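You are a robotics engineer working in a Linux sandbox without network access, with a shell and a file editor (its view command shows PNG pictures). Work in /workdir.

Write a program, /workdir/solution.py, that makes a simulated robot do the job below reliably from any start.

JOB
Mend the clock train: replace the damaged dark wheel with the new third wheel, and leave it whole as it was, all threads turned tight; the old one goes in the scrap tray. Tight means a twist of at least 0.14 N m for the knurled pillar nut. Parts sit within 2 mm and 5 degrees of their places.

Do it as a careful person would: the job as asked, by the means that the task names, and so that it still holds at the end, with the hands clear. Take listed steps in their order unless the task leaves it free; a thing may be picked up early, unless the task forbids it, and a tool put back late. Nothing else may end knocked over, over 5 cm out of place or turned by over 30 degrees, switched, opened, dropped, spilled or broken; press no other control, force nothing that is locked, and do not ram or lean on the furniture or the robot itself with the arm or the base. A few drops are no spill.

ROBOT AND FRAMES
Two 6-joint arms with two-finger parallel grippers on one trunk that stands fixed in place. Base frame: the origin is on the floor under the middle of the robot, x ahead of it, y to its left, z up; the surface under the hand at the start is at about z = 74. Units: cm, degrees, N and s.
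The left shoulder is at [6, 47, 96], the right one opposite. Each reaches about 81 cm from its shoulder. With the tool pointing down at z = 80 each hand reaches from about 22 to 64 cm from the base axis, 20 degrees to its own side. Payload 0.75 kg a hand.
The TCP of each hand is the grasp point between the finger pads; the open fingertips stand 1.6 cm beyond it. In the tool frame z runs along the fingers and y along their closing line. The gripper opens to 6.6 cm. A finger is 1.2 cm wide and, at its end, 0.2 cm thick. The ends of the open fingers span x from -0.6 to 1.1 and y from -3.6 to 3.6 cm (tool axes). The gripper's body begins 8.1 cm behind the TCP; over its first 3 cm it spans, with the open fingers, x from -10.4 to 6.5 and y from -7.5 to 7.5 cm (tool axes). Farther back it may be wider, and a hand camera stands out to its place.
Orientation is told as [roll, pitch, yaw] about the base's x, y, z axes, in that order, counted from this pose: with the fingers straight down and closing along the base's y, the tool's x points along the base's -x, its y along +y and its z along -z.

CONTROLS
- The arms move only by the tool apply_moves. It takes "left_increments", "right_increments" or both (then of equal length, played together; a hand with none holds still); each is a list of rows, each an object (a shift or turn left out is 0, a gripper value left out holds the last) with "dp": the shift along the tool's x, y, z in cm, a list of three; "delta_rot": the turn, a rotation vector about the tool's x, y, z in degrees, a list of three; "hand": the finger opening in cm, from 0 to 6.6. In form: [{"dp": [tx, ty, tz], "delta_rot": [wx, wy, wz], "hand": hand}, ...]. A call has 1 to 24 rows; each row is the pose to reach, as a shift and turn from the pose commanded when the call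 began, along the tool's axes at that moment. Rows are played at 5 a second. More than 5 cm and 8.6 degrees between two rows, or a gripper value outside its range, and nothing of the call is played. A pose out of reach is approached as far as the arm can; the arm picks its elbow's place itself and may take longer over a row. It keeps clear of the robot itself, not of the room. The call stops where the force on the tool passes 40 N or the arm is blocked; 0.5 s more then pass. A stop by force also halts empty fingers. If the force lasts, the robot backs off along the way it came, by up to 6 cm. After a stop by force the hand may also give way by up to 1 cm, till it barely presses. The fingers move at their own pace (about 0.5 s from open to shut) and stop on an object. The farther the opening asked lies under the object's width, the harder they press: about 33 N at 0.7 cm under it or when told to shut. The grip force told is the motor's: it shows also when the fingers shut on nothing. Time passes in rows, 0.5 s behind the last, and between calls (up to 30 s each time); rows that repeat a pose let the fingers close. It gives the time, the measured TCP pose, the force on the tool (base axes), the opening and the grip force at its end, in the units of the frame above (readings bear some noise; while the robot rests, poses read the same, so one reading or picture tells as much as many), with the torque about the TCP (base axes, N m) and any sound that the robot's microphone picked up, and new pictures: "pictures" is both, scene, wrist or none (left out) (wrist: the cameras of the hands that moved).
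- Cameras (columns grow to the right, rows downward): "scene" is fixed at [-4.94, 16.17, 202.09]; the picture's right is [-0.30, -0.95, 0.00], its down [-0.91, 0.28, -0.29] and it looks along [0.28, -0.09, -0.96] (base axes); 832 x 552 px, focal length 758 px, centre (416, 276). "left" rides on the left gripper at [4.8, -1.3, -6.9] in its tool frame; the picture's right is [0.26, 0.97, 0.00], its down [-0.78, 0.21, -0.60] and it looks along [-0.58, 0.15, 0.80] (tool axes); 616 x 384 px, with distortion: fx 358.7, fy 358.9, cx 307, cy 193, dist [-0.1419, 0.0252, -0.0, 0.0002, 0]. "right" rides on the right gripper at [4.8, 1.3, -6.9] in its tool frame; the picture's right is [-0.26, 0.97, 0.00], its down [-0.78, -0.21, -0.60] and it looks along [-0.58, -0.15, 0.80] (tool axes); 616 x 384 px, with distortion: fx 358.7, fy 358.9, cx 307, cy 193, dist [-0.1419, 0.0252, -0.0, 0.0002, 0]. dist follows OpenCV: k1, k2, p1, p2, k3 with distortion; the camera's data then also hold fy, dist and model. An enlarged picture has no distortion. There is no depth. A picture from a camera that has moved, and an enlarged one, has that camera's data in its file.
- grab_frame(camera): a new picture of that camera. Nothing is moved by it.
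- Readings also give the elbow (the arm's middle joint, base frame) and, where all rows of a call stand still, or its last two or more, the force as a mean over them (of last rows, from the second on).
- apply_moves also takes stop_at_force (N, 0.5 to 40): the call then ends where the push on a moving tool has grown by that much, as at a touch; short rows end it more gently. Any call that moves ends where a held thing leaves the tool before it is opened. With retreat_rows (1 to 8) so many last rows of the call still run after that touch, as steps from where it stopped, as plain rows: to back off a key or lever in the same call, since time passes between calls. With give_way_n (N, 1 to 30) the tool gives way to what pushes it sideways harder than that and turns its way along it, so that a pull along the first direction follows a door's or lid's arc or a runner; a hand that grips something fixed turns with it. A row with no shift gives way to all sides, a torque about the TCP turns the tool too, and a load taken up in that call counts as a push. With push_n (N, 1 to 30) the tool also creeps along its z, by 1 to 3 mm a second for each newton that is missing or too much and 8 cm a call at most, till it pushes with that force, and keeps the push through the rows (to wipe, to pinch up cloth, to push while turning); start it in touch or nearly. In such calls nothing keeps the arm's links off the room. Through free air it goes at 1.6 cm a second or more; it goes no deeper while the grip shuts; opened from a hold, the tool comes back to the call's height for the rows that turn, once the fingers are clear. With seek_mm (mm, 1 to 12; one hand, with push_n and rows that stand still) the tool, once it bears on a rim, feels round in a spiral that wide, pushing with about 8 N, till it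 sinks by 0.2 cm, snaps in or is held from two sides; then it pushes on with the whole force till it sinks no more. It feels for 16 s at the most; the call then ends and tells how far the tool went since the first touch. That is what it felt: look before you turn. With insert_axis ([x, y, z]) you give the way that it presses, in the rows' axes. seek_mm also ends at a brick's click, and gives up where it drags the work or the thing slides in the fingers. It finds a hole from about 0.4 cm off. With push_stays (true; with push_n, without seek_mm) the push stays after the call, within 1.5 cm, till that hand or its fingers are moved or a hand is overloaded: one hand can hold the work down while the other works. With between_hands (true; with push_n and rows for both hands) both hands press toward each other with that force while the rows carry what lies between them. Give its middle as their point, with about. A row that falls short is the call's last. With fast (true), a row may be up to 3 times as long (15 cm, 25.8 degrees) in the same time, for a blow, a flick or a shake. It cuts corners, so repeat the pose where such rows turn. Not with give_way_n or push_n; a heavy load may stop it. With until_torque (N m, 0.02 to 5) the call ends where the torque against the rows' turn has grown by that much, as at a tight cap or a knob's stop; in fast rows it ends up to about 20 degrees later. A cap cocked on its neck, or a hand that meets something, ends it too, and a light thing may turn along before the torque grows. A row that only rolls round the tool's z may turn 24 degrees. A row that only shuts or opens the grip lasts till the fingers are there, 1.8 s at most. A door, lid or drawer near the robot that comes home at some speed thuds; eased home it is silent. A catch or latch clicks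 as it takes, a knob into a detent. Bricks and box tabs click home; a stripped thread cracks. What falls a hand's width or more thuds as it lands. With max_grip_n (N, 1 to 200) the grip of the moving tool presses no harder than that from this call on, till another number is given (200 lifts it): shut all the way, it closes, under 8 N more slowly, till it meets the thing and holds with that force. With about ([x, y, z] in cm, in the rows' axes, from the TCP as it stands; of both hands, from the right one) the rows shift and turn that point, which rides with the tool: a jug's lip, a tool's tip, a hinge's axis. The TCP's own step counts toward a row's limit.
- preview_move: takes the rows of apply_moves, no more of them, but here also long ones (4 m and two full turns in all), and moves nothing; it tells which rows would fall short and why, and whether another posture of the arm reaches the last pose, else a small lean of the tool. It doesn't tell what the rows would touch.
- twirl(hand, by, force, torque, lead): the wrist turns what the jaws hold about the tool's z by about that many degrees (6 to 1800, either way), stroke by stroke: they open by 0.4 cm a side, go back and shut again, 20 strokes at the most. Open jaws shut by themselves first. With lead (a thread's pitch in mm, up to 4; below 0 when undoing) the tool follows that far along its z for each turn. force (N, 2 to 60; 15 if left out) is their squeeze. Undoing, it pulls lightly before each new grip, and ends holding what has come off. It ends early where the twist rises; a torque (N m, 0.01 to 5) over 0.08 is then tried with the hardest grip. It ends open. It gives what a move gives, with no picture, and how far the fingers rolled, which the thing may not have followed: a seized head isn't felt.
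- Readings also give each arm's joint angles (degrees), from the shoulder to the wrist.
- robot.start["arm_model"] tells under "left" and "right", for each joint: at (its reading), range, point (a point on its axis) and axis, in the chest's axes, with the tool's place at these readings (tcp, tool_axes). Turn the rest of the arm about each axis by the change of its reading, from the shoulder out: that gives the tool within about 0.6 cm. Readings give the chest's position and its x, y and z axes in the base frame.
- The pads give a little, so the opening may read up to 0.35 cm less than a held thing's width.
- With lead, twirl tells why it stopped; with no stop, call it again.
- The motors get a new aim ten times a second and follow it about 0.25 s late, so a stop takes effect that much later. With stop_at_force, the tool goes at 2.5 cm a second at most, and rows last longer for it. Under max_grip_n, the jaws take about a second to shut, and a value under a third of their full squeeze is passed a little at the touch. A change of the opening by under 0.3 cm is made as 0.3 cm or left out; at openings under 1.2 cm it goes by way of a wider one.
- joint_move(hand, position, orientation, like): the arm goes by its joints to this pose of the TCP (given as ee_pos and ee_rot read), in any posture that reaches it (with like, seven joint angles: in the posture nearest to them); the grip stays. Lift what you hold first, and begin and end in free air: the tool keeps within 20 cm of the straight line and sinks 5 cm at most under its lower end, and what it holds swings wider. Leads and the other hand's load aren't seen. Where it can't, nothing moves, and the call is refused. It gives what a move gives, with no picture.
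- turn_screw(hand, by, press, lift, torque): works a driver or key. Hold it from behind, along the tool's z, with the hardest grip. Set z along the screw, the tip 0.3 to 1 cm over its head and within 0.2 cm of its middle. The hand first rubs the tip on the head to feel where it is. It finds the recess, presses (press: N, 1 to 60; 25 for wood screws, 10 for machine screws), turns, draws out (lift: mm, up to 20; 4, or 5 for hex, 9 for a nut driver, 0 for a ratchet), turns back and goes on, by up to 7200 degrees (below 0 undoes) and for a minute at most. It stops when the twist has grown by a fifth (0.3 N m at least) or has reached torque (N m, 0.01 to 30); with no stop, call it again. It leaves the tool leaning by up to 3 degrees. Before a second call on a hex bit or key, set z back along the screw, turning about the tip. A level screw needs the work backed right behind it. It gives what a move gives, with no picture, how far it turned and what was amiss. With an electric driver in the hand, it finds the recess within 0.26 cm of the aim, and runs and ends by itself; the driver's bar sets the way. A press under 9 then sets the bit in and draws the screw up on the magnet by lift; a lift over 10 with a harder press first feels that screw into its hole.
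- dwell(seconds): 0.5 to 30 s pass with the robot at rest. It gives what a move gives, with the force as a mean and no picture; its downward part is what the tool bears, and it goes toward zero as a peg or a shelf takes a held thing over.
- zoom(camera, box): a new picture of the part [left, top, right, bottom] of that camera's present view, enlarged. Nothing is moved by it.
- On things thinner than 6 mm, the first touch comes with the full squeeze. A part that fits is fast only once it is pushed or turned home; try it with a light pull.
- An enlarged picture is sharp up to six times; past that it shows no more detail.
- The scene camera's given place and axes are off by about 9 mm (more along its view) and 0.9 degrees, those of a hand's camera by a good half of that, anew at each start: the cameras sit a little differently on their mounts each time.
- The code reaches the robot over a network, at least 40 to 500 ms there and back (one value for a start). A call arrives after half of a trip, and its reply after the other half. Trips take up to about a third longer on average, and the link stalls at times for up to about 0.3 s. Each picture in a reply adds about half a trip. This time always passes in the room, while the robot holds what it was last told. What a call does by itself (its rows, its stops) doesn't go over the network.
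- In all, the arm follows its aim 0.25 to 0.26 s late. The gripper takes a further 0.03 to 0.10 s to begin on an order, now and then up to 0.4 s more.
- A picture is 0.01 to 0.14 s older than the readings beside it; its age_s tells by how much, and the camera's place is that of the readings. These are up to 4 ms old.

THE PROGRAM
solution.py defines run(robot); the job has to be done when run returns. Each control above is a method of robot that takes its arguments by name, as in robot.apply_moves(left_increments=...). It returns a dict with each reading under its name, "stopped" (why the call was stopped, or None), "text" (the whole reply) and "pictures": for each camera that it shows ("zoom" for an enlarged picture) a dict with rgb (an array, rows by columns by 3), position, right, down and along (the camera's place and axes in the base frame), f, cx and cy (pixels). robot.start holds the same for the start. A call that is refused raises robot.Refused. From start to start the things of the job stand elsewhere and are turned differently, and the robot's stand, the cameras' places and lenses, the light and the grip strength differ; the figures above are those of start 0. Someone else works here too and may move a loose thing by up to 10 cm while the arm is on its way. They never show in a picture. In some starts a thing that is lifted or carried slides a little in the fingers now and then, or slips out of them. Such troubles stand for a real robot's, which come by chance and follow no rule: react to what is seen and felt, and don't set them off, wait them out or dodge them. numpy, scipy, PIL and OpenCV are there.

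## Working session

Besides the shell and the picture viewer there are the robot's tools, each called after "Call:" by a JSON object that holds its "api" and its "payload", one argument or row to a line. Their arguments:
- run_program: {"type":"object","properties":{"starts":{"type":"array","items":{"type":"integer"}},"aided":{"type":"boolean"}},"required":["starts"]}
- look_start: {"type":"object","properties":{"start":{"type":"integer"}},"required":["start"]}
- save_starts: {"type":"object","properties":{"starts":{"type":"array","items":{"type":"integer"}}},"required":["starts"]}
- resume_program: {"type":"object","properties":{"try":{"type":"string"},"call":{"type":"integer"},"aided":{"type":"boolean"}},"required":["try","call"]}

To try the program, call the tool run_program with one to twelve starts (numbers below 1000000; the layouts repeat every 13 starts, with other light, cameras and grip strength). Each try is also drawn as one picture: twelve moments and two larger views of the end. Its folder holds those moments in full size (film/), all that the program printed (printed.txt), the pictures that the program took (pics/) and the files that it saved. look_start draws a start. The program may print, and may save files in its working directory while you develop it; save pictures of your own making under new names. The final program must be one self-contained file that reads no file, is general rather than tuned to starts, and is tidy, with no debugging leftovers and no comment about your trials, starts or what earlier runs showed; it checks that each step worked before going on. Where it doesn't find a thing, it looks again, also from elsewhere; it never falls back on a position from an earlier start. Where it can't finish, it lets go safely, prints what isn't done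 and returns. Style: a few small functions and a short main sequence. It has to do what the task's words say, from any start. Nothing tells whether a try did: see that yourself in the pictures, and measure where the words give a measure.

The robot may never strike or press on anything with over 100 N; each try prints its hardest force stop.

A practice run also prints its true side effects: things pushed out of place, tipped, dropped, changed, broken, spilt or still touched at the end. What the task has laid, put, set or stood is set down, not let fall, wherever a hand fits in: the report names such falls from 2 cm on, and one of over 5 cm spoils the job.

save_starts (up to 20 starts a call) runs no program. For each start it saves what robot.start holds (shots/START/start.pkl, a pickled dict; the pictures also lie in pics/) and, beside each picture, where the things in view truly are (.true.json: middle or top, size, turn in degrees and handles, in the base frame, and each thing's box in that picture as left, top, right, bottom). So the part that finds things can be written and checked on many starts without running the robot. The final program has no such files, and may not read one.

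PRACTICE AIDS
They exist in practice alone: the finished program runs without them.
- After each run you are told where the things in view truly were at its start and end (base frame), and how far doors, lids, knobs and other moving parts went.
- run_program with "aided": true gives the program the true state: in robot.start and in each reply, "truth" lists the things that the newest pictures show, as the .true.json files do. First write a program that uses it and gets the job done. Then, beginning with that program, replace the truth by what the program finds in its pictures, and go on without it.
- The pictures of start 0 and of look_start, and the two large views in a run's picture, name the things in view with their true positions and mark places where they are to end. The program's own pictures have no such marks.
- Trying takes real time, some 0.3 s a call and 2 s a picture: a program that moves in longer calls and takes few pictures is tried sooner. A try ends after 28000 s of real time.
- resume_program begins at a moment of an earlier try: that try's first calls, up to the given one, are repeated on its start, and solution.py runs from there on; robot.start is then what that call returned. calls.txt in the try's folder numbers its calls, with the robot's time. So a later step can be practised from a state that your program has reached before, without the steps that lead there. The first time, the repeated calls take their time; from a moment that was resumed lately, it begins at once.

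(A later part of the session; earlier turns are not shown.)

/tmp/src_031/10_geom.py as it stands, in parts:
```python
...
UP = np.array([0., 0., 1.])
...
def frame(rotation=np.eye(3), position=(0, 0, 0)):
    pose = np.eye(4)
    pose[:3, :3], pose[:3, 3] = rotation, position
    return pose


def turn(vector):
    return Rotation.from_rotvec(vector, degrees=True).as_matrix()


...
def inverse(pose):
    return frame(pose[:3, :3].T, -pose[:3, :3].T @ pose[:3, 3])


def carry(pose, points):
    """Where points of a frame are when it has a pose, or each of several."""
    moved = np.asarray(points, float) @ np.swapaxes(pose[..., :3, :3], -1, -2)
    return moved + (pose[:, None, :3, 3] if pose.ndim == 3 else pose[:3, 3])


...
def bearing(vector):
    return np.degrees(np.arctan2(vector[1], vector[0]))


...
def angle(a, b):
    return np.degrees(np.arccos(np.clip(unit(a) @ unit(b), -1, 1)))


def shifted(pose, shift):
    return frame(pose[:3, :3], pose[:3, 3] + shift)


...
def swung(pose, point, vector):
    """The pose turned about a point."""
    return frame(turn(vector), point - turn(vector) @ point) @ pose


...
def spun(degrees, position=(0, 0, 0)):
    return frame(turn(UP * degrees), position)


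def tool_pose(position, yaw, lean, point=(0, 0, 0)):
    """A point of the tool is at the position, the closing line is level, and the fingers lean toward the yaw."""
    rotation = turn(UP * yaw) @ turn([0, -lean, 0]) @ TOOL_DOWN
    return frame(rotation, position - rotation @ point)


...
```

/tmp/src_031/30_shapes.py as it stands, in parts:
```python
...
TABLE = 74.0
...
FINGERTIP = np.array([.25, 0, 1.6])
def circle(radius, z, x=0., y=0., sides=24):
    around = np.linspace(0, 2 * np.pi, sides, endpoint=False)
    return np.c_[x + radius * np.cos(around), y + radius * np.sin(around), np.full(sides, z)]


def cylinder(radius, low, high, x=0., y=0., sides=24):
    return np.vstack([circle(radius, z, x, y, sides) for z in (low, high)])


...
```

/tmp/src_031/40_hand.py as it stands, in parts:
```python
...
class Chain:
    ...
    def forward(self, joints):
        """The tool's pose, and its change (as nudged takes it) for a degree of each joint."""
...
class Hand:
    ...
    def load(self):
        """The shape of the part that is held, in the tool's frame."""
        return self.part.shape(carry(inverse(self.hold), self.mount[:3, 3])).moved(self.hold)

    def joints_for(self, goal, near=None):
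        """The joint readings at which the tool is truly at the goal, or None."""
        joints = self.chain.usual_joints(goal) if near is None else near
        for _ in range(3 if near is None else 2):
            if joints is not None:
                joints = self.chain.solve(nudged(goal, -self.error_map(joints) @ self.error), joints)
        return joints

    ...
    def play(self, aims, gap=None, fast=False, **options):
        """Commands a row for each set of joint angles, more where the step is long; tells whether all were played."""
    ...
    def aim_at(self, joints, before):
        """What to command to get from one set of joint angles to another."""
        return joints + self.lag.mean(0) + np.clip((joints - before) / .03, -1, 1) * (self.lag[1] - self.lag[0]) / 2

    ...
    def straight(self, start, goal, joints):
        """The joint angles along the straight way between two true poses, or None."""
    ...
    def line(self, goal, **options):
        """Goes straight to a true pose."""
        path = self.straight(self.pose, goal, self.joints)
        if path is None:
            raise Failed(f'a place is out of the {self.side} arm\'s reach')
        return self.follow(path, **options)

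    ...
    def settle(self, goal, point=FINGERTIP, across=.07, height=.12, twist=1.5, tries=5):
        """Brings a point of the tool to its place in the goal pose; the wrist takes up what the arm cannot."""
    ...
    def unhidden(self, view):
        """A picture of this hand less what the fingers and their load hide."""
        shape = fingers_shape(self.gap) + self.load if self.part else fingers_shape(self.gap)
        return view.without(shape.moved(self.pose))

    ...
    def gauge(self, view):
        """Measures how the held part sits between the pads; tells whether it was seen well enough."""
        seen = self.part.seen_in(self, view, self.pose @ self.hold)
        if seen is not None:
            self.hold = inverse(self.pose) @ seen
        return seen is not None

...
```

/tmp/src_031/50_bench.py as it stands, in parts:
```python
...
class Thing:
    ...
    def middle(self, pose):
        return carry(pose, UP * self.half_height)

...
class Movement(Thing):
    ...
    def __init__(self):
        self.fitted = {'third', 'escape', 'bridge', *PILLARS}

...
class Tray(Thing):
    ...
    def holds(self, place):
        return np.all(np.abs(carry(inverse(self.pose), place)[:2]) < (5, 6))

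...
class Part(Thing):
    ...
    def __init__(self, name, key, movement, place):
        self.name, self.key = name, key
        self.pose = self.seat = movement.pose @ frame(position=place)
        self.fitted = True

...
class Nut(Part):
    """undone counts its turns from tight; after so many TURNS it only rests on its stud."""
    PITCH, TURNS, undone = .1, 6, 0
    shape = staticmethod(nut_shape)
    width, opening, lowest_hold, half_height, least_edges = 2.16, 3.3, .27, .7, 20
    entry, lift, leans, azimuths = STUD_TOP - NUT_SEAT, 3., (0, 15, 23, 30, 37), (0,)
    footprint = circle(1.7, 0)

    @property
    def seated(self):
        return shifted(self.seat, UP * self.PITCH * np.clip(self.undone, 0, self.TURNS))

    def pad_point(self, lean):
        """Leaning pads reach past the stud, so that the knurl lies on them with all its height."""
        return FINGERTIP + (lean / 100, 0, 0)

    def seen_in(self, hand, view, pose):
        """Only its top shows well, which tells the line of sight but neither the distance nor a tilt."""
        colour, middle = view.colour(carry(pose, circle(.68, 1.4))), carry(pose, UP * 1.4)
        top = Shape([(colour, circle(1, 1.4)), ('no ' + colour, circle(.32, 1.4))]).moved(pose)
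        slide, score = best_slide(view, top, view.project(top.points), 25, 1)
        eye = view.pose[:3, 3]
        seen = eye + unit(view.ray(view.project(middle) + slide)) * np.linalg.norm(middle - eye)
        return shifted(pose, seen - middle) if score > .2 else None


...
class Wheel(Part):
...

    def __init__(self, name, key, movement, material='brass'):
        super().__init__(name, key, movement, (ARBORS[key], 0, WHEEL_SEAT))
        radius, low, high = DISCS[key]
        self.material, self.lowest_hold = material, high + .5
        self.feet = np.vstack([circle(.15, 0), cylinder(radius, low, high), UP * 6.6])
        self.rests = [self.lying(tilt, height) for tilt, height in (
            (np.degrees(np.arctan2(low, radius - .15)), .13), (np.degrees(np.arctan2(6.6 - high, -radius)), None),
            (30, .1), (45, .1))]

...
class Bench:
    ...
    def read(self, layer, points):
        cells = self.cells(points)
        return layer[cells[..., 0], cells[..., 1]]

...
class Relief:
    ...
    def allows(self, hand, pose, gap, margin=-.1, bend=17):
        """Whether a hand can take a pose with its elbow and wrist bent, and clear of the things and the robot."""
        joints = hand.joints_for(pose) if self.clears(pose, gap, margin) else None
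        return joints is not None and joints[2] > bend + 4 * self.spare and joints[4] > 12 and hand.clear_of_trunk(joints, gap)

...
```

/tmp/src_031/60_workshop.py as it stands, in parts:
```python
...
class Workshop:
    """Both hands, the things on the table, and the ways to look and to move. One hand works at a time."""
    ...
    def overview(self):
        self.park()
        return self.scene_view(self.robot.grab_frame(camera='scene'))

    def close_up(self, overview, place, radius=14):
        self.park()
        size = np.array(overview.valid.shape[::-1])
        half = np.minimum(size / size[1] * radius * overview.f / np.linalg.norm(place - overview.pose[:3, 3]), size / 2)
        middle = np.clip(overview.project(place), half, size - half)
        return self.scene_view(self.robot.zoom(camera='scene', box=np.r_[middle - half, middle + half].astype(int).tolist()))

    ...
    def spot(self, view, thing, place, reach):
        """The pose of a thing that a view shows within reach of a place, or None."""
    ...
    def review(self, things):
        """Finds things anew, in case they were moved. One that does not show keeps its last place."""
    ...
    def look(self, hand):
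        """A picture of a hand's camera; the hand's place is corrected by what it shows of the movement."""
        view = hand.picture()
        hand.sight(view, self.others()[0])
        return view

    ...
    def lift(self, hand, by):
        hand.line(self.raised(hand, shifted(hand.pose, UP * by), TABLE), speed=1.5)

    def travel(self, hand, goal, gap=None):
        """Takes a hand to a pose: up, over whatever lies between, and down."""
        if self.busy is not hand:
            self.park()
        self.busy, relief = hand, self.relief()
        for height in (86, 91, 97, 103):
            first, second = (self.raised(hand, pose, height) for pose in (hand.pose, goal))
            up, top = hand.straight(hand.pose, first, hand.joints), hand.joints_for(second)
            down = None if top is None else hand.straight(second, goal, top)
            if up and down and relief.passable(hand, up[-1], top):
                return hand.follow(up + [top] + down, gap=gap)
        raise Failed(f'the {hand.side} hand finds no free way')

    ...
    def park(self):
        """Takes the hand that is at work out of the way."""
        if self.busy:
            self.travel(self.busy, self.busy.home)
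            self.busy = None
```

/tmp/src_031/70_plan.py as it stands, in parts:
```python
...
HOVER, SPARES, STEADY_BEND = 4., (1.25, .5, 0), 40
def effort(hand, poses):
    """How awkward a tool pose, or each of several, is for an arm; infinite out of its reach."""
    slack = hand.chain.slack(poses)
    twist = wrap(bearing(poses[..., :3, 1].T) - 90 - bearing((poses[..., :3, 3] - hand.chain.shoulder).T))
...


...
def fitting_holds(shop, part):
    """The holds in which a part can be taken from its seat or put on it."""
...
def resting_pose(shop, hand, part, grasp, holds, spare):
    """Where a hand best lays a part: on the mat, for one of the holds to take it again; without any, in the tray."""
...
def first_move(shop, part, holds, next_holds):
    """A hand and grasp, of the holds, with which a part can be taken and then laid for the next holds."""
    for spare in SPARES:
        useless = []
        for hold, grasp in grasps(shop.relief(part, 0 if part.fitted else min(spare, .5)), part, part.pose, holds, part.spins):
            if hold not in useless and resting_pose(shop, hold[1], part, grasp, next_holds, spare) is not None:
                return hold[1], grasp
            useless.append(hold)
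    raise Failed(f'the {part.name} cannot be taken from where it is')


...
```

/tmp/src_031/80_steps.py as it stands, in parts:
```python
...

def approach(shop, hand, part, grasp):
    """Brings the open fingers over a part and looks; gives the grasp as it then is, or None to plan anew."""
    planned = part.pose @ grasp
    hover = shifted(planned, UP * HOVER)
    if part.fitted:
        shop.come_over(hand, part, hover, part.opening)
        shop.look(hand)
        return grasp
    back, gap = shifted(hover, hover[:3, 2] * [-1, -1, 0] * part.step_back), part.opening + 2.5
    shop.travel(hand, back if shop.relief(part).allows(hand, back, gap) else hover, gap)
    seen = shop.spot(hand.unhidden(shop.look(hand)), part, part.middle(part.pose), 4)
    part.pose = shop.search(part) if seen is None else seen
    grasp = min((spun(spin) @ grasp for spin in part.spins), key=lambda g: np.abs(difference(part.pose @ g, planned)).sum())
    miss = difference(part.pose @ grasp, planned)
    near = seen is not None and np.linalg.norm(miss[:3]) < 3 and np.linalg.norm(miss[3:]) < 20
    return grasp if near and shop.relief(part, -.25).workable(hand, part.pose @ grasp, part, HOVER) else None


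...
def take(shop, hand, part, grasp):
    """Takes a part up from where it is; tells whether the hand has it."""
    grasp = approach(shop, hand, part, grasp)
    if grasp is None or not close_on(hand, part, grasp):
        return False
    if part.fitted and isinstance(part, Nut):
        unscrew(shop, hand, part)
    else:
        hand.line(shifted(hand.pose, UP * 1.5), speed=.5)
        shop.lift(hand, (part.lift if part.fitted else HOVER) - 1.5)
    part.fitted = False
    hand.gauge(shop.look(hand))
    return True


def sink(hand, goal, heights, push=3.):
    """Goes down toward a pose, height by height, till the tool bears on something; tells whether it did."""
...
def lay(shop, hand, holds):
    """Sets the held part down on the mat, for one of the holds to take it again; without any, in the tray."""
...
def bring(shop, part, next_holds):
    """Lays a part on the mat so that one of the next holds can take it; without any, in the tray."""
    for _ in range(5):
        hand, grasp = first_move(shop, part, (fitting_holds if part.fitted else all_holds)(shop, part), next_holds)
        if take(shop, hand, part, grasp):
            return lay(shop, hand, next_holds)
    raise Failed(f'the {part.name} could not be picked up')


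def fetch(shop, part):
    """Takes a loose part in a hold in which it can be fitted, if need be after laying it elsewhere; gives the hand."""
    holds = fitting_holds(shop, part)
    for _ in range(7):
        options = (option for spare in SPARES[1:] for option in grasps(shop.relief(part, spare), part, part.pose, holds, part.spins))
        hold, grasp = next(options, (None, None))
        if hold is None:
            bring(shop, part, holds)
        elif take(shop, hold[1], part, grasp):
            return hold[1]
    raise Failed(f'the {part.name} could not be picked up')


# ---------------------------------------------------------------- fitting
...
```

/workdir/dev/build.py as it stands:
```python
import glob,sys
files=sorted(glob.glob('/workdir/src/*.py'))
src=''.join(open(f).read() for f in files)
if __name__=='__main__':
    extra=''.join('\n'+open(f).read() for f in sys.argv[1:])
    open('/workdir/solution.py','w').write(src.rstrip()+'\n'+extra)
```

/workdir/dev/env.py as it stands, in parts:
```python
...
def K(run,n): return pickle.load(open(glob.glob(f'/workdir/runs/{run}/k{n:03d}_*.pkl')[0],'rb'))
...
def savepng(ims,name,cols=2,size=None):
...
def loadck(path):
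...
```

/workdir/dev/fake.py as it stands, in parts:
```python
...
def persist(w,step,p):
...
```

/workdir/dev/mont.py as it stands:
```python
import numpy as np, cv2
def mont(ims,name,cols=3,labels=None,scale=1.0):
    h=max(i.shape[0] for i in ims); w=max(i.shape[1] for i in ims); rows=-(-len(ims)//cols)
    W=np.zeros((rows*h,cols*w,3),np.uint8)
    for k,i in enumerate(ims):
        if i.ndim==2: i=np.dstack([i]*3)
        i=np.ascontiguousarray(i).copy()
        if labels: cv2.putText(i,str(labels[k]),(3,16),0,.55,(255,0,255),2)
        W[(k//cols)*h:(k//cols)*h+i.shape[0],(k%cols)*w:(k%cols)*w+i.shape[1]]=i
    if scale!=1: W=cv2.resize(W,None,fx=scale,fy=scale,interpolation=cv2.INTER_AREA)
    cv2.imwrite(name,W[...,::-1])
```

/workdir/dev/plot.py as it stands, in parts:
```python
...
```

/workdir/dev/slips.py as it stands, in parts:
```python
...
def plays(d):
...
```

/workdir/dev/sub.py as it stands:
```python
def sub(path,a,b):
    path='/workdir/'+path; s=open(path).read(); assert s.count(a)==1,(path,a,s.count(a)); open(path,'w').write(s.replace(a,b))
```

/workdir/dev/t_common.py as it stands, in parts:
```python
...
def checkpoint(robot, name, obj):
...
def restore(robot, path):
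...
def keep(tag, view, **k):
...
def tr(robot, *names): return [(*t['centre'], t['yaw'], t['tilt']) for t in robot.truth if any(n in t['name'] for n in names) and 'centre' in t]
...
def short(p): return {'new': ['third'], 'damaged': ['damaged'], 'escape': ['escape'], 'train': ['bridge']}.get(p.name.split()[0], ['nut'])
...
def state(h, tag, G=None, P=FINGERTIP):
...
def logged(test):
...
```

```bash
cd /workdir && python3 - <<'E'
exec(open('dev/sub.py').read())
sub('src/50_bench.py',"def __init__(self, name, key, movement, material='brass'):","def __init__(self, name, key, movement, material='bright'):")
sub('src/60_workshop.py','''        """Takes a hand to a pose: up, over whatever lies between, and down."""
        if self.busy is not hand:
            self.park()
        self.busy, relief = hand, self.relief()
        for height in (86, 91, 97, 103):
''','''        """Takes a hand to a pose: up, over whatever lies between, and down. To a near one it may go straight."""
        if self.busy is not hand:
            self.park()
        self.busy, relief = hand, self.relief()
        for height in [TABLE] * int(np.linalg.norm((goal - hand.pose)[:3, 3]) < 4) + [86, 91, 97, 103]:
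''')
sub('src/70_plan.py','''    """A hand and grasp, of the holds, with which a part can be taken and then laid for the next holds."""''','''    """A hand and grasp, of the holds, with which a part can be taken; and a pose to lay it in for the next holds."""''')
sub('src/70_plan.py','''            if hold not in useless and resting_pose(shop, hold[1], part, grasp, next_holds, spare) is not None:
                return hold[1], grasp
''','''            pose = None if hold in useless else resting_pose(shop, hold[1], part, grasp, next_holds, spare)
            if pose is not None:
                return hold[1], grasp, pose
''')
sub('src/80_steps.py','''def approach(shop, hand, part, grasp):
''','''def find_near(shop, hand, part, hover):
    """The pose of a loose part as a hand sees it from behind its pose over it, else from either side; or None."""
    place, gap, relief = part.middle(part.pose), part.opening + 2.5, shop.relief(part)
    back = shifted(hover, hover[:3, 2] * [-1, -1, 0] * part.step_back)
    sides = [swung(shifted(hover, -3 * hover[:3, 2]), place, UP * yaw) for yaw in (25, -25)]
    for pose in [back if relief.allows(hand, back, gap) else hover] + [pose for pose in sides if relief.allows(hand, pose, gap)]:
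        shop.travel(hand, pose, gap)
        seen = shop.spot(hand.unhidden(shop.look(hand)), part, place, 4)
        if seen is not None:
            return seen
    return None


def approach(shop, hand, part, grasp):
''')
sub('src/80_steps.py','''    back, gap = shifted(hover, hover[:3, 2] * [-1, -1, 0] * part.step_back), part.opening + 2.5
    shop.travel(hand, back if shop.relief(part).allows(hand, back, gap) else hover, gap)
    seen = shop.spot(hand.unhidden(shop.look(hand)), part, part.middle(part.pose), 4)
    part.pose = shop.search''','''    seen = find_near(shop, hand, part, hover)
    part.pose = shop.search''')
sub('src/80_steps.py','''    """Takes a part up from where it is; tells whether the hand has it."""''','''    """Lifts a part just clear of its place; tells whether the hand has it."""''')
sub('src/80_steps.py','''        shop.lift(hand, (part.lift if part.fitted else HOVER) - 1.5)
    part.fitted = False
    hand.gauge(shop.look(hand))
    return True
''','''    if part.fitted and isinstance(part, Wheel):
        shop.lift(hand, part.lift - 1.5)
    part.fitted = False
    return True
''')
sub('src/80_steps.py','''        hand, grasp = first_move(shop, part, (fitting_holds if part.fitted else all_holds)(shop, part), next_holds)
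        if take(shop, hand, part, grasp):
            return lay''','''        hand, grasp, pose = first_move(shop, part, (fitting_holds if part.fitted else all_holds)(shop, part), next_holds)
        if take(shop, hand, part, grasp):
            shop.travel(hand, shifted(pose @ grasp, UP * HOVER))
            hand.gauge(shop.look(hand))
            return lay''')
sub('src/80_steps.py','''        elif take(shop, hold[1], part, grasp):
            return hold[1]
''','''        elif take(shop, hold[1], part, grasp):
            shop.lift(hold[1], HOVER - 1.5)
            hold[1].gauge(shop.look(hold[1]))
            return hold[1]
''')
E
cat dev/fake.py | head -70
```

```text
"""Offline run of the whole program on a kinematic fake robot (no pictures)."""
exec(open('/workdir/dev/env.py').read())
import traceback,os
DEV=[a for a in sys.argv[1:] if not a.isdigit()]; sys.argv=[a for a in sys.argv if a not in DEV]
if DEV:
    os.chdir('/tmp'); exec(open('/workdir/dev/t_common.py').read()+open('/workdir/dev/'+DEV[0]+'.py').read()); keep=lambda *a,**k:0; checkpoint=lambda *a:None; Count0=Count; Count=lambda r:r.w.robot
class Fake:
    class Refused(Exception): pass
    def __init__(s): s.t=0; s.n=0; s.start={'time':0}
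    def grab_frame(s,camera): return {'text':'time'}
    def reply(s,h,gap,stopped=None,F=0,T=0):
        P=h.chain.forward(h.q)[0]; p=h.side+'_'
        return {'text':'time','time':round(s.t,1),p+'ee_pos':P[:3,3],p+'ee_rot':Rotation.from_matrix(P[:3,:3]@TOOL_DOWN).as_euler('xyz',degrees=True),p+'finger_gap':gap,p+'grasp_force':0,p+'wrist_force':[0,0,F],p+'ft_torque':[0,0,T],p+'joint angles':np.insert(h.q,2,0),'stopped':stopped}
    def joint_move(s,hand,position,orientation,like):
        h=[h for h in s.w.hands if h.side==hand][0]; s.t+=1; s.n+=1; T=h.torque[2]
        h.q=h.chain.solve(frame(Rotation.from_euler('xyz',orientation,degrees=True).as_matrix()@TOOL_DOWN,position),h.joints); return s.reply(h,h.gap)
    def apply_moves(s,left_increments=None,right_increments=None,fast=False,until_torque=None,push_n=None,seek_mm=None,insert_axis=None):
        if seek_mm:
            h=s.w.busy; P=h.pose@h.hold; h.q=h.joints_for(shifted(h.pose,h.part.seat[:3,3]+UP*.6-P[:3,3]),h.joints); s.t+=10; h.part.u=6.1
            return s.reply(h,h.gap,'sank')
        rows=left_increments or right_increments; h=[h for h in s.w.hands if h.side==('left' if left_increments else 'right')][0]
        A=h.chain.forward(h.aim)[0]; q=h.aim; s.t+=.2*len(rows)+.7; s.n+=1; prev=np.eye(4); y0=yaw_of(h.pose); dy=0
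        for r in rows:
            S=frame(turn(r['delta_rot']),r['dp']); d=difference(S,prev); prev=S
            assert np.linalg.norm(d[:3])<(15 if fast else 5) and np.linalg.norm(d[3:])<(25.8 if fast else 8.6),d
            q=h.chain.solve(A@S,q); assert q is not None
            y1=yaw_of(h.pose_at(q)); dy+=wrap(y1-y0); y0=y1
        h.q=q; gap=rows[-1].get('hand',h.gap); tip=carry(h.pose_at(q),FINGERTIP); T=0; stop=None
        if 'hand' in rows[-1]:
            near=min(s.w.parts,key=lambda p:np.linalg.norm(p.middle(p.pose)-tip)+9*(p.name=='new wheel' and s.w.parts[4].fitted)) if s.w.parts else None
            nuts=[p for p in s.w.parts[:2] if np.linalg.norm(p.middle(p.seat)-tip)<2]
            if nuts and nuts[0].fitted or nuts and h.part is None: near=nuts[0]
            gap=max(gap,near.width-.07) if near else gap
            if nuts and gap<2.2:
                n=nuts[0]; n.u=min(max(getattr(n,'u',0)+dy/360,0),6.1)
                if n.u==0 and dy<0: T=.31; stop='torque' if until_torque else None
        elif h.part is None and 2<gap<2.2:
            n=[p for p in s.w.parts[:2] if np.linalg.norm(p.middle(p.seat)-tip)<3]
            if n and n[0].u<6.1: h.q=h.joints
        F=0
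        if h.part and h.part.name!='x':
            P=h.pose_at(q)@h.hold; low=carry(P,h.part.feet)[:,2].min()
            if low<74.0: F=6
            if isinstance(h.part,Nut) and not h.part.fitted and np.linalg.norm((P-h.part.seat)[:2,3])<1:
                top=1.0 if np.linalg.norm((P-h.part.seat)[:2,3])>.1 else .65; r=P[2,3]-h.part.seat[2,3]
                if r<top: F=6; h.q=h.joints_for(shifted(h.pose_at(q),UP*(top-r)),q)
        return s.reply(h,gap,stop,F,T)
Hand.picture=lambda h: type('V',(),dict(share=lambda *a:1))(); Hand.sight=lambda *a:True; Hand.gauge=lambda *a:True; Hand.unhidden=lambda h,v:v; Hand.note_lag=lambda *a:None
place_is_free=lambda *a:True; Workshop.spot=lambda w,v,t,p,r:t.pose; Workshop.review=lambda w,t:w.park(); Workshop.survey=lambda w:None
def load(s):
    r=('014' if s==2 else '015')+f'_start{s}'; w,new=loadck(r+'/found'); m=w.movement
    w.bench=Bench(kv(K(r,6 if s==9 else 5)),m.pose); w.parts=[]
    w.tray.pose=spun(bearing(w.tray.pose[:3,0]),(*w.tray.pose[:2,3],74))
    def search(w,t): return w.grounded(t,new.pose,UP)
    Workshop.search=search; f=Fake(); f.w=w; w.robot=Count0(f) if DEV else f
    for h in w.hands: h.robot=w.robot; h.lag*=0; h.aim=h.q=h.joints; h.home=tool_pose(h.chain.shoulder+(38,0,13),0,0)
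    return w,f
W=Workshop; P0=persist
def persist(w,step,p):
    t=f.t; P0(w,step,p); out.append(f'{w.busy.side[0] if w.busy else "-"}{f.t-t:.0f}')
for s in [int(a) for a in sys.argv[1:]] or range(13):
    Workshop=W; w,f=load(s); Workshop=lambda r:w; out=[]; t=time.time()
    try: run(f)
    except Exception: traceback.print_exc(limit=-4)
    print(s,'sim %.0f calls %d cpu %.0f'%(f.t,f.n,time.time()-t),*out,flush=True)
```

```bash
cd /workdir && grep -n "spot" runs/030_start31/log.txt | tail -22 | cut -c1-120; python3 - <<'E'
exec(open('/workdir/dev/env.py').read())
ims=[]
F=sorted(glob.glob('runs/030_start31/k*_spot.pkl'))
ks=[pickle.load(open(f,'rb')) for f in F]
ks=[k for k in ks if 'bridge' in k['name']]
print([t for t in ks[0]['truth'] if 'bridge' in t['name']])
hand=[k for k in ks if k['vpose'][2,3]<150]
ims=[ks[0]['rgb'],hand[0]['rgb'],hand[-1]['rgb']]
k=K('031_start54',19); ims.append(k['rgb'])
savepng(ims,'b31',2,(696,432))
E
```

```text
7:  spot k5 new wheel True [34.   23.03 76.5 ] az 29 tilt 61 sup 0.73 n 117 cpu 0.6
34:  spot k10 first pillar nut True [26.68  3.51 75.18] az 1 tilt 0 sup 0.92 n 60 cpu 0.0
62:  spot k15 second pillar nut True [ 27.01 -14.47  75.21] az 0 tilt 0 sup 0.91 n 59 cpu 0.0
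72:  spot k17 train bridge False [31.46 -7.18 74.2 ] az -94 tilt 0 sup 0.76 n 253 cpu 0.5
73:  spot k18 train bridge False [31.35 -8.51 74.29] az 86 tilt 0 sup 0.57 n 190 cpu 0.5
74:  spot k19 train bridge False [ 60.56 -13.69  74.14] az -99 tilt 0 sup 0.24 n 84 cpu 0.5
75:  spot k20 train bridge False [61.19  0.08 73.79] az 72 tilt 0 sup 0.34 n 112 cpu 0.5
76:  spot k21 train bridge False [65.61 12.86 74.24] az -177 tilt 0 sup 0.29 n 94 cpu 0.5
77:  spot k22 train bridge False [61.84  2.35 73.94] az -108 tilt 0 sup 0.33 n 109 cpu 0.5
78:  spot k23 train bridge False [62.81  6.63 74.39] az -107 tilt 0 sup 0.26 n 89 cpu 0.5
79:  spot k24 train bridge False [ 29.41 -29.1   74.02] az 90 tilt 0 sup 0.08 n 20 cpu 0.4
80:  spot k25 train bridge False [ 29.65 -21.25  74.2 ] az -93 tilt 0 sup 0.17 n 20 cpu 0.4
81:  spot k26 train bridge False [31.35 -7.46 74.15] az -94 tilt 0 sup 0.55 n 105 cpu 0.4
82:  spot k27 train bridge False [31.35 -7.46 74.15] az -94 tilt 0 sup 0.53 n 105 cpu 0.4
83:  spot k28 train bridge False [41.35 35.81 74.22] az 37 tilt 0 sup 0.12 n 26 cpu 0.4
84:  spot k29 train bridge False [35.2  39.02 74.18] az 83 tilt 0 sup 0.12 n 32 cpu 0.4
85:  spot k30 train bridge False [ 62.01 -23.27  73.84] az 174 tilt 0 sup 0.25 n 42 cpu 0.4
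86:  spot k31 train bridge False [ 55.1  -22.54  74.37] az -6 tilt 0 sup 0.22 n 39 cpu 0.4
87:  spot k32 train bridge False [57.86 -2.79 74.22] az -99 tilt 0 sup 0.37 n 53 cpu 0.4
88:  spot k33 train bridge False [57.35 -6.39 74.1 ] az -99 tilt 0 sup 0.31 n 45 cpu 0.4
89:  spot k34 train bridge False [69.15  6.77 74.16] az -29 tilt 0 sup 0.44 n 56 cpu 0.3
90:  spot k35 train bridge False [66.88  8.1  74.44] az 151 tilt 0 sup 0.44 n 61 cpu 0.3
[{'name': 'train bridge', 'centre': [31.4, -6.9, 74.2], 'size': [19.4, 2.0, 0.4], 'yaw': -94.0, 'tilt': 180, 'foot_top_z': [74.0, 74.4]}]
```

View /tmp/b31.png

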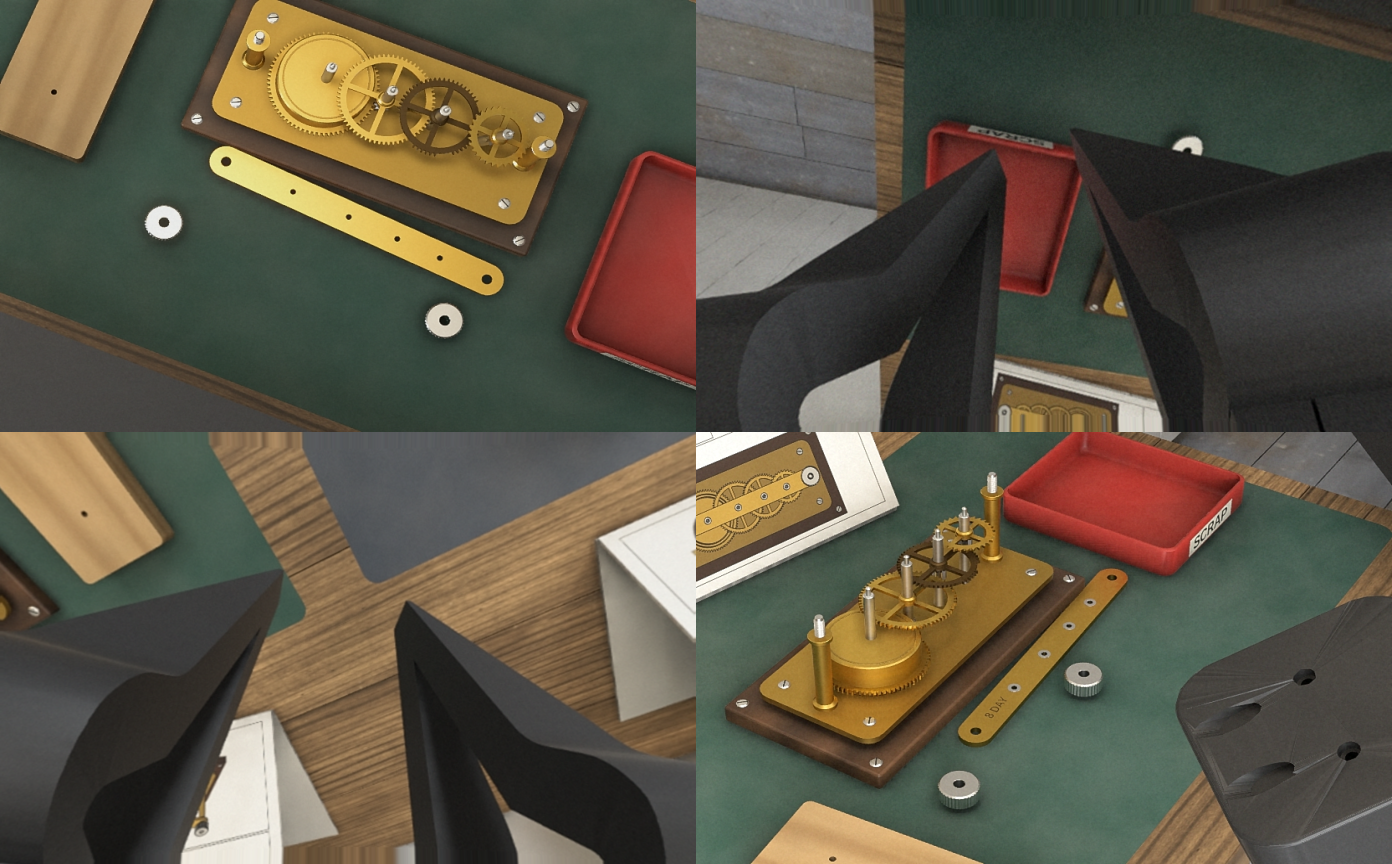

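```bash
cd /workdir && python3 - <<'E'
exec(open('dev/sub.py').read())
sub('src/50_bench.py','''    footprint = circle(1.7, 0)

''','''    footprint, feet = circle(1.7, 0), np.vstack([circle(.65, 0), cylinder(1.08, .3, 1.4)])
    other_holds = [(way * lean, .8) for lean in (57, 72, 90, 142, 180) for way in (-1, 1)]

''')
sub('src/50_bench.py','''        return FINGERTIP + (lean / 100, 0, 0)
''','''        return FINGERTIP + ((lean / 100, 0, 0) if abs(lean) < 45 else (0, 0, -.5 if abs(lean) < 120 else -.1))

    def tipping(self, grasp):
        """Taken from its side or from below, it is set on its rim, and tips into the nearest rest by itself."""
        lean = angle(grasp[:3, 2], -UP)
        tipped = swung(np.eye(4), UP * self.half_height, (0, (lean - 36) * (lean > 45), 0))
        return shifted(tipped, -UP * carry(tipped, self.feet)[:, 2].min())
''')
E
cat > dev/t13.py <<'E'
def true_place(w, part):
    w.overview(); T = tr(w.robot, *short(part)); W = w.movement.pose @ inverse(spun(-90, (38.5, -6, 74)))
    t = min(T, key=lambda t: np.linalg.norm(carry(W, t[:3]) - part.middle(part.pose))); return carry(W, t[:3]), t[3], t[4]
def drag_test(w, hand, part, point, way, press, lean=0):
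    before = true_place(w, part); top = carry(part.pose, point)
    goal = tool_pose(top, bearing(way) + 90, lean, FINGERTIP)
    goal = min((tool_pose(top, bearing(way) + q, lean, FINGERTIP) for q in (90, -90)), key=lambda g: effort(hand, g))
    w.travel(hand, shifted(goal, UP * HOVER), 0); w.look(hand)
    hand.line(shifted(goal, UP * 1), speed=1); hand.settle(shifted(goal, UP * .7), across=.12)
    f0 = hand.force; hit = sink(hand, goal, np.r_[.5, .15:-1.5:-.2], press); state(hand, 'pressed %s' % hit, goal)
    low = hand.chain.forward(hand.aim - hand.lag.mean(0))[0]; deep = (low - hand.reading)[2, 3]
    hand.line(shifted(hand.pose, way), speed=.4, free=False) if 0 else None
    start = shifted(hand.pose, UP * deep)
    path = hand.straight(start, shifted(start, way), hand.joints_for(start, hand.joints))
    hand.play([hand.aim_at(q, hand.joints) for q in np.linspace(hand.joints_for(start, hand.joints), path[-1], 8)]); state(hand, 'dragged', goal)
    w.lift(hand, HOVER); after = true_place(w, part)
    print('LOST drag', part.name[:5], press, 'deep %.2f' % deep, 'way', way[:2], 'moved', (after[0] - before[0])[:2], after[1] - before[1], after[2])
    part.pose = shifted(part.pose, (after[0] - before[0]) * [1, 1, 0]); w.review([part])
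def pictures(w, hand, part, tag):
    place = part.middle(part.pose); view = w.overview(); keep(tag + 'S', w.close_up(view, place), truth=w.robot.truth, place=place, ppose=part.pose)
    out = bearing(place - hand.chain.shoulder)
    for yaw, lean in ((0, 0), (60, 20), (-70, 30), (0, -30)):
        pose = tool_pose(place + UP * 4, out + yaw, lean, FINGERTIP); pose = shifted(pose, pose[:3, 2] * [-5, -5, 0])
        if w.relief(part).allows(hand, pose, 5.8):
            w.travel(hand, pose, 5.8); keep(tag + 'H', hand.unhidden(w.look(hand)), truth=w.robot.truth, place=place, ppose=part.pose)
def test(robot):
    w = restore(robot, '031_start44/take_out1'); M = w.movement.pose; right = [h for h in w.hands if h.side == 'right'][0]; left = [h for h in w.hands if h.side == 'left'][0]
    persist(w, take_out, w.parts[2]); bridge = w.parts[2]; nut = w.parts[1]
    hand = min(w.hands, key=lambda h: np.linalg.norm(h.chain.shoulder - bridge.pose[:3, 3]))
    for press, sign in ((3, 1), (8, -1)):
        drag_test(w, hand, bridge, UP * .4 + (1.1, 0, 0), sign * 2 * bridge.pose[:3, 1], press)
    drag_test(w, right, nut, UP * 1.4, np.array([0, 2., 0]), 4)
    checkpoint(robot, 'dragged', w)
    rests = [frame(turn([0, 90, 0]), (-.7, 0, 1.08)), frame(turn([0, 180, 0]), (0, 0, 1.4))]
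    spot0 = Workshop.spot
    for lean, tip, tag in ((37, 75, 'side'), (123, 157, 'over')):
        holds = [(0, h, way * lean, None if lean < 45 else .8) for h in w.hands for way in (1, -1)]
        def tipping(grasp):
            tipped = swung(np.eye(4), UP * .7, (0, tip, 0)); return shifted(tipped, -UP * carry(tipped, Nut.feet)[:, 2].min())
        nut.tipping = tipping; nut.seen_in = lambda *a: None
        hand, grasp, pose = first_move(w, nut, holds, fitting_holds(w, nut)); assert take(w, hand, nut, grasp)
        Workshop.spot = lambda w, v, t, p, r: t.pose if t is nut else spot0(w, v, t, p, r)
        lay(w, hand, fitting_holds(w, nut)); az = bearing(nut.pose[:3, 2]); place, yaw, tilt = true_place(w, nut)
        print('LOST', tag, 'laid at', nut.middle(nut.pose), 'is', place, yaw, tilt, 'az %.0f' % az)
        nut.pose = spun(az, (*place[:2], 74)) @ rests[tag == 'over']; del nut.tipping, nut.seen_in
        pictures(w, hand, nut, tag); w.park(); checkpoint(robot, tag, w)
run = logged(test)
E
python3 dev/build.py dev/t_common.py dev/t13.py; (python3 dev/fake.py 0 2 5 7 & python3 dev/fake.py t11 8 11 12 | tail -3; wait)
```

```text
0 sim 607 calls 263 cpu 17 l85 r89 l28 l24 -38 l56 l29 l32 r110 l110
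2 sim 762 calls 348 cpu 14 r170 r82 r21 r23 -33 r71 r29 r32 r104 r191
11 sim 586 calls 252 cpu 16 l84 r88 l28 l27 -38 l33 l30 l31 r110 l110

12 sim 596 calls 262 cpu 16 l83 r88 l27 l24 -37 l48 l30 l31 r110 l109
5 sim 572 calls 250 cpu 16 l84 r88 r21 r26 -36 l28 l28 r38 r104 l110
7 sim 680 calls 292 cpu 14 r141 r82 r23 r24 -34 r36 r29 r32 r104 r172
```

Call:
{"api": "resume_program", "payload": {
  "try": "031_start44",
  "call": 98,
  "aided": true
}}

```text
start 44: the program ran to its end; ended at 281 s after 31 calls; force stops 0; side effects: ct bridge is still touched; picture: runs/033_start44/film.png
truly, at the start (base frame, cm): spring barrel middle [38.5, -1.8, 78.9], turned -90.0 degrees; centre wheel middle [38.5, -5.5, 78.9], turned -90.0 degrees; third wheel middle [33.7, 23.4, 75.7], turned 78.0 degrees; escape wheel middle [38.5, -11.6, 78.9], turned -90.0 degrees; train bridge middle [38.5, -6.0, 81.8], turned -90.0 degrees; knurled pillar nut middle [38.5, 2.7, 82.7], turned -90.0 degrees; knurled pillar nut middle [38.5, -14.7, 82.7], turned -90.0 degrees; damaged dark wheel middle [38.5, -8.8, 78.9], turned -90.0 degrees; scrap top [35.5, -26.5, 74.4], turned -90.0 degrees; wheel block middle [36.0, 13.0, 75.0], turned -90.0 degrees; sweep hand middle [25.5, 33.5, 76.1], turned -90.0 degrees; scrap tray middle [35.5, -26.5, 75.2], turned -90.0 degrees; long clock hand middle [25.9, 39.0, 76.0], turned -90.0 degrees; hands board middle [25.7, 43.0, 75.0], turned -90.0 degrees; short clock hand middle [25.0, 44.5, 76.0], turned -90.0 degrees; leaflet middle [65.5, -8.2, 87.3], turned -99.0 degrees
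truly, at the end (base frame, cm): spring barrel middle [38.5, -1.8, 78.9], turned -90.0 degrees; centre wheel middle [38.5, -5.5, 78.9], turned -90.0 degrees; third wheel middle [33.7, 23.4, 75.7], turned 78.0 degrees; escape wheel middle [38.5, -11.6, 78.9], turned -90.0 degrees; train bridge middle [48.1, 7.9, 74.2], turned -90.0 degrees; knurled pillar nut middle [27.1, 3.4, 74.7], turned 1.0 degrees; knurled pillar nut middle [27.1, -14.4, 74.7], turned -26.0 degrees; damaged dark wheel middle [38.5, -8.8, 78.9], turned -90.0 degrees; scrap top [35.5, -26.5, 74.4], turned -90.0 degrees; wheel block middle [36.0, 13.0, 75.0], turned -90.0 degrees; leaflet middle [65.5, -8.2, 87.3], turned -99.0 degrees; scrap tray middle [35.5, -26.5, 75.2], turned -90.0 degrees; sweep hand middle [25.5, 33.5, 76.1], turned -90.0 degrees; glazed clock bezel middle [42.0, 44.5, 74.7], turned -90.0 degrees; long clock hand middle [25.9, 39.0, 76.0], turned -90.0 degrees; hands board middle [25.7, 43.0, 75.0], turned -90.0 degrees
CRASH
```

```bash
cd /workdir; grep -v "sight\|settle\|  rest" runs/033_start44/log.txt | cut -c1-190 | tail -50
```

```text
== take_out train bridge t 230.2 19:14
  gauge True [ 0.07 -0.   -0.05 -0.29  1.07 -0.08] at [ 0.12 -0.    1.23] sup 0.97 n 83 tilt 0.6 
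  spot k5 train bridge True [48.07  8.08 74.42] az -90 tilt 0 sup 0.79 n 184 cpu 0.5
CHECKPOINT take_out2 call 119 t 262.7
pressed True t 281.1 [ 0.04 -0.12  0.06] gap 0.0 21.6 F [-1.4  1.6  6.3] T [0.07 0.02 0.  ]
Traceback (most recent call last):
  File "solution.py", line 1991, in run
    try: test(Count(robot))
         ~~~~^^^^^^^^^^^^^^
  File "solution.py", line 2048, in test
    drag_test(w, hand, bridge, UP * .4 + (1.1, 0, 0), sign * 2 * bridge.pose[:3, 1], press)
    ~~~~~~~~~^^^^^^^^^^^^^^^^^^^^^^^^^^^^^^^^^^^^^^^^^^^^^^^^^^^^^^^^^^^^^^^^^^^^^^^^^^^^^^
  File "solution.py", line 2032, in drag_test
    hand.play([hand.aim_at(q, hand.joints) for q in np.linspace(hand.joints_for(start, hand.joints), path[-1], 8)]); state(hand, 'dragged', goal)
                                                                                                     ~~~~^^^^
TypeError: 'NoneType' object is not subscriptable
CRASH
```

```bash
cd /workdir && python3 - <<'E'
exec(open('dev/sub.py').read())
sub('dev/t13.py',"for press, sign in ((3, 1), (8, -1)):","for press, sign in ((3, -.6), (8, -.6)):")
E
python3 dev/build.py dev/t_common.py dev/t13.py
```

```text
(no output)
```

Call:
{"api": "resume_program", "payload": {
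  "try": "031_start44",
  "call": 98,
  "aided": true
}}

```text
start 44: the program ran to its end; ended at 381 s after 90 calls; force stops 0; side effects: none; picture: runs/034_start44/film.png
truly, at the start (base frame, cm): spring barrel middle [38.5, -1.8, 78.9], turned -90.0 degrees; centre wheel middle [38.5, -5.5, 78.9], turned -90.0 degrees; third wheel middle [33.7, 23.4, 75.7], turned 78.0 degrees; escape wheel middle [38.5, -11.6, 78.9], turned -90.0 degrees; train bridge middle [38.5, -6.0, 81.8], turned -90.0 degrees; knurled pillar nut middle [38.5, 2.7, 82.7], turned -90.0 degrees; knurled pillar nut middle [38.5, -14.7, 82.7], turned -90.0 degrees; damaged dark wheel middle [38.5, -8.8, 78.9], turned -90.0 degrees; scrap top [35.5, -26.5, 74.4], turned -90.0 degrees; wheel block middle [36.0, 13.0, 75.0], turned -90.0 degrees; sweep hand middle [25.5, 33.5, 76.1], turned -90.0 degrees; scrap tray middle [35.5, -26.5, 75.2], turned -90.0 degrees; long clock hand middle [25.9, 39.0, 76.0], turned -90.0 degrees; hands board middle [25.7, 43.0, 75.0], turned -90.0 degrees; short clock hand middle [25.0, 44.5, 76.0], turned -90.0 degrees; leaflet middle [65.5, -8.2, 87.3], turned -99.0 degrees
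truly, at the end (base frame, cm): spring barrel middle [38.5, -1.8, 78.9], turned -90.0 degrees; centre wheel middle [38.5, -5.5, 78.9], turned -90.0 degrees; third wheel middle [33.7, 23.4, 75.7], turned 78.0 degrees; escape wheel middle [38.5, -11.6, 78.9], turned -90.0 degrees; train bridge middle [47.8, 7.5, 74.2], turned -90.0 degrees; knurled pillar nut middle [27.1, 3.4, 74.7], turned 1.0 degrees; knurled pillar nut middle [25.0, 8.7, 75.1], turned 0.0 degrees; damaged dark wheel middle [38.5, -8.8, 78.9], turned -90.0 degrees; scrap top [35.5, -26.5, 74.4], turned -90.0 degrees; glazed clock bezel middle [42.0, 44.5, 74.7], turned -90.0 degrees; hour stud middle [27.9, 49.8, 76.1], turned -90.0 degrees; leaflet middle [66.4, 63.5, 87.3], turned -90.0 degrees; wooden clock case middle [42.9, 63.5, 75.1], turned -90.0 degrees; scrap tray middle [35.5, -26.5, 75.2], turned -90.0 degrees; short clock hand middle [25.0, 44.5, 76.0], turned -90.0 degrees; hour stud middle [23.5, 49.8, 76.1], turned -90.0 degrees
LOST drag train 3 deep -1.25 way [-1.2 -0. ] moved [-0.3 -0.1] 0.0 0
 LOST drag train 8 deep -1.51 way [-1.2  -0.01] moved [-0.1 -0.2] 0.0 0
 LOST drag secon 4 deep -0.56 way [0. 2.] moved [0.6 2. ] -1.0 0
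 CRASH
```

```bash
cd /workdir; grep -v "sight\|settle\|  rest" runs/034_start44/log.txt | cut -c1-190 | tail -40
```

```text
  spot k5 train bridge True [48.12  8.04 74.44] az -90 tilt 0 sup 0.79 n 183 cpu 0.5
CHECKPOINT take_out2 call 120 t 263.9
pressed True t 280.8 [ 0.02 -0.09  0.1 ] gap 0.0 21.1 F [ 2.7 -2.8  9.5] T [ 0.21  0.04 -0.03]
dragged t 283.1 [-0.2 -0.2  0.1] gap 0.0 21.3 F [ 6.7 -4.3  3. ] T [ 0.04 -0.02 -0.07]
LOST drag train 3 deep -1.25 way [-1.2 -0. ] moved [-0.3 -0.1] 0.0 0
  spot k7 train bridge True [48.    7.72 73.91] az -90 tilt 1 sup 0.80 n 264 cpu 0.7
pressed True t 303.7 [ 0.05 -0.08  0.14] gap 0.0 20.9 F [ 2.3 -2.1 10.5] T [0.25 0.13 0.03]
dragged t 306.0 [-0.11 -0.19  0.16] gap 0.0 20.7 F [ 7.2 -3.5  4.4] T [ 0.04  0.   -0.03]
LOST drag train 8 deep -1.51 way [-1.2  -0.01] moved [-0.1 -0.2] 0.0 0
  spot k9 train bridge True [47.9   7.53 73.92] az -90 tilt 1 sup 0.79 n 263 cpu 0.6
pressed True t 326.2 [ 0.05  0.01 -0.06] gap 0.0 21.1 F [-2.6 -4.5  5.6] T [-0.02  0.04 -0.01]
dragged t 328.5 [ 0.63  1.94 -0.09] gap 0.0 21.2 F [-2.  -7.5 14.2] T [-0.03  0.1   0.06]
LOST drag secon 4 deep -0.56 way [0. 2.] moved [0.6 2. ] -1.0 0
  spot k11 second pillar nut True [ 27.54 -12.48  74.79] az 0 tilt 0 sup 0.96 n 47 cpu 0.1
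CHECKPOINT dragged call 165 t 334.6
  spot k13 second pillar nut True [ 27.54 -12.3   74.73] az 0 tilt 0 sup 0.76 n 39 cpu 0.1
   stay [-0.   -0.01 -0.  ] dt 0.9 F [4.4 0.1 1.4]
Traceback (most recent call last):
  File "solution.py", line 1991, in run
    try: test(Count(robot))
         ~~~~^^^^^^^^^^^^^^
  File "solution.py", line 2060, in test
    lay(w, hand, fitting_holds(w, nut)); az = bearing(nut.pose[:3, 2]); place, yaw, tilt = true_place(w, nut)
                                                                                           ~~~~~~~~~~^^^^^^^^
  File "solution.py", line 2019, in true_place
    w.overview(); T = tr(w.robot, *short(part)); W = w.movement.pose @ inverse(spun(-90, (38.5, -6, 74)))
    ~~~~~~~~~~^^
  File "solution.py", line 1204, in overview
    self.park()
    ~~~~~~~~~^^
  File "solution.py", line 1312, in park
    self.travel(self.busy, self.busy.home)
    ~~~~~~~~~~~^^^^^^^^^^^^^^^^^^^^^^^^^^^
  File "solution.py", line 1297, in travel
    return hand.follow(up + [top] + down, gap=gap)
           ~~~~~~~~~~~^^^^^^^^^^^^^^^^^^^^^^^^^^^^
  File "solution.py", line 735, in follow
    raise Failed(f'the {self.side} arm was held up on its way')
<run_path>.Failed: the left arm was held up on its way
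CRASH
```

```bash
cd /workdir; tail -32 runs/034_start44/log.txt | head -14 | cut -c1-200; tail -4 runs/034_start44/calls.txt | cut -c1-300; python3 - <<'E'
exec(open('/workdir/dev/env.py').read())
P=[]
with open('runs/034_start44/plays.pkl','rb') as f:
    while True:
        try: P.append(pickle.load(f))
        except EOFError: break
w=loadck('034_start44/dragged'); print(w.hands[0].side, w.hands[0].chain.limits.T)
for p in P[-4:]: print(p['who'],p['stopped'],'q0',p['q0'],'q1',p['q1'],'aim',p['aims'][-1],len(p['aims']),p['p0'][:3,3],p['p1'][:3,3],p['F1'])
print(P[-1]['aims'][::3])
E
```

```text
  rest l spare 0.5 [27.    8.   75.15] tool tilt 38 slack 3.9 cpu 0.1
  sight k12 l t 342.7 True [-0.14  0.03 -0.21 -0.22 -0.18  0.32] sup 0.65 n 29 sd [0.08 0.17 0.1 ]
  spot k13 second pillar nut True [ 27.54 -12.3   74.73] az 0 tilt 0 sup 0.76 n 39 cpu 0.1
  settle False [ 0.    0.06 -0.1 ] [ 0.17 -0.1  -0.05] dt 2.8
  rest l spare 1.25 None  cpu 0.2
  rest l spare 0.5 [25.5   9.5  75.15] tool tilt 38 slack 5.9 cpu 0.1
  sight k14 l t 357.8 False [ 0.01 -0.02  0.02 -0.02 -0.02 -0.06] sup 0.17 n 6 sd [0.34 0.29 0.32]
  sight k15 l t 375.5 False [ 0. -0.  0. -0. -0. -0.] sup 0.00 n 0 sd [0.16 0.18 0.16]
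   stay [-0.   -0.01 -0.  ] dt 0.9 F [4.4 0.1 1.4]
Traceback (most recent call last):
  File "solution.py", line 1991, in run
    try: test(Count(robot))
         ~~~~^^^^^^^^^^^^^^
  File "solution.py", line 2060, in test
185 375.5 s apply_moves
186 375.8 s grab_frame
187 380.4 s apply_moves
188 381.3 s joint_move
left [[-175. -104.    2. -175. -105. -175.]
 [ 175.   70.  178.  175.  126.  175.]]
['relax', 'let_go', 'lay'] None q0 [ 69.84  56.16  61.99 -13.54  96.24 -24.78] q1 [ 69.81  53.94  61.97 -12.77  98.39 -25.55] aim [ 69.85  54.7   61.48 -13.15  96.24 -24.93] 1 [25.3   7.98 77.68] [25.06  7.85 79.74] [ 1.4 -2.  -2.2]
['grip', 'let_go', 'lay'] None q0 [ 69.81  53.94  61.97 -12.77  98.39 -25.55] q1 [ 69.79  53.59  62.05 -12.44  98.27 -25.7 ] aim [ 69.85  54.7   61.48 -13.15  96.24 -24.93] 2 [25.06  7.85 79.74] [25.    7.73 79.94] [ 2.1 -5.2 -1.7]
['line', 'lift', 'let_go'] None q0 [ 69.79  53.59  62.05 -12.44  98.27 -25.7 ] q1 [ 69.79  47.04  60.06 -11.77 105.5  -27.85] aim [ 69.81  47.32  60.49 -12.31 102.78 -26.97] 5 [25.    7.73 79.94] [24.8   7.35 86.87] [-0.6  0.9 -0.9]
['travel', 'park', 'overview'] None q0 [ 69.79  47.04  60.06 -11.77 105.5  -27.85] q1 [  0.22   6.11  71.84  -0.66 101.53  -6.46] aim [ 0.81  3.22 78.08 -1.32 96.22 -5.62] 18 [24.8   7.35 86.87] [ 44.31  46.99 111.45] [2.7 0.  2.4]
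[[ 69.81  44.3   58.87 -11.52 106.32 -28.27]
 [ 55.71  35.91  63.36  -9.29 104.16 -23.29]
 [ 41.9   27.52  67.12  -7.27 102.16 -18.82]
 [ 28.09  19.13  70.89  -5.24 100.16 -14.34]
 [ 14.28  10.74  74.66  -3.21  98.15  -9.86]
 [  0.48   2.35  78.42  -1.19  96.15  -5.38]]
```

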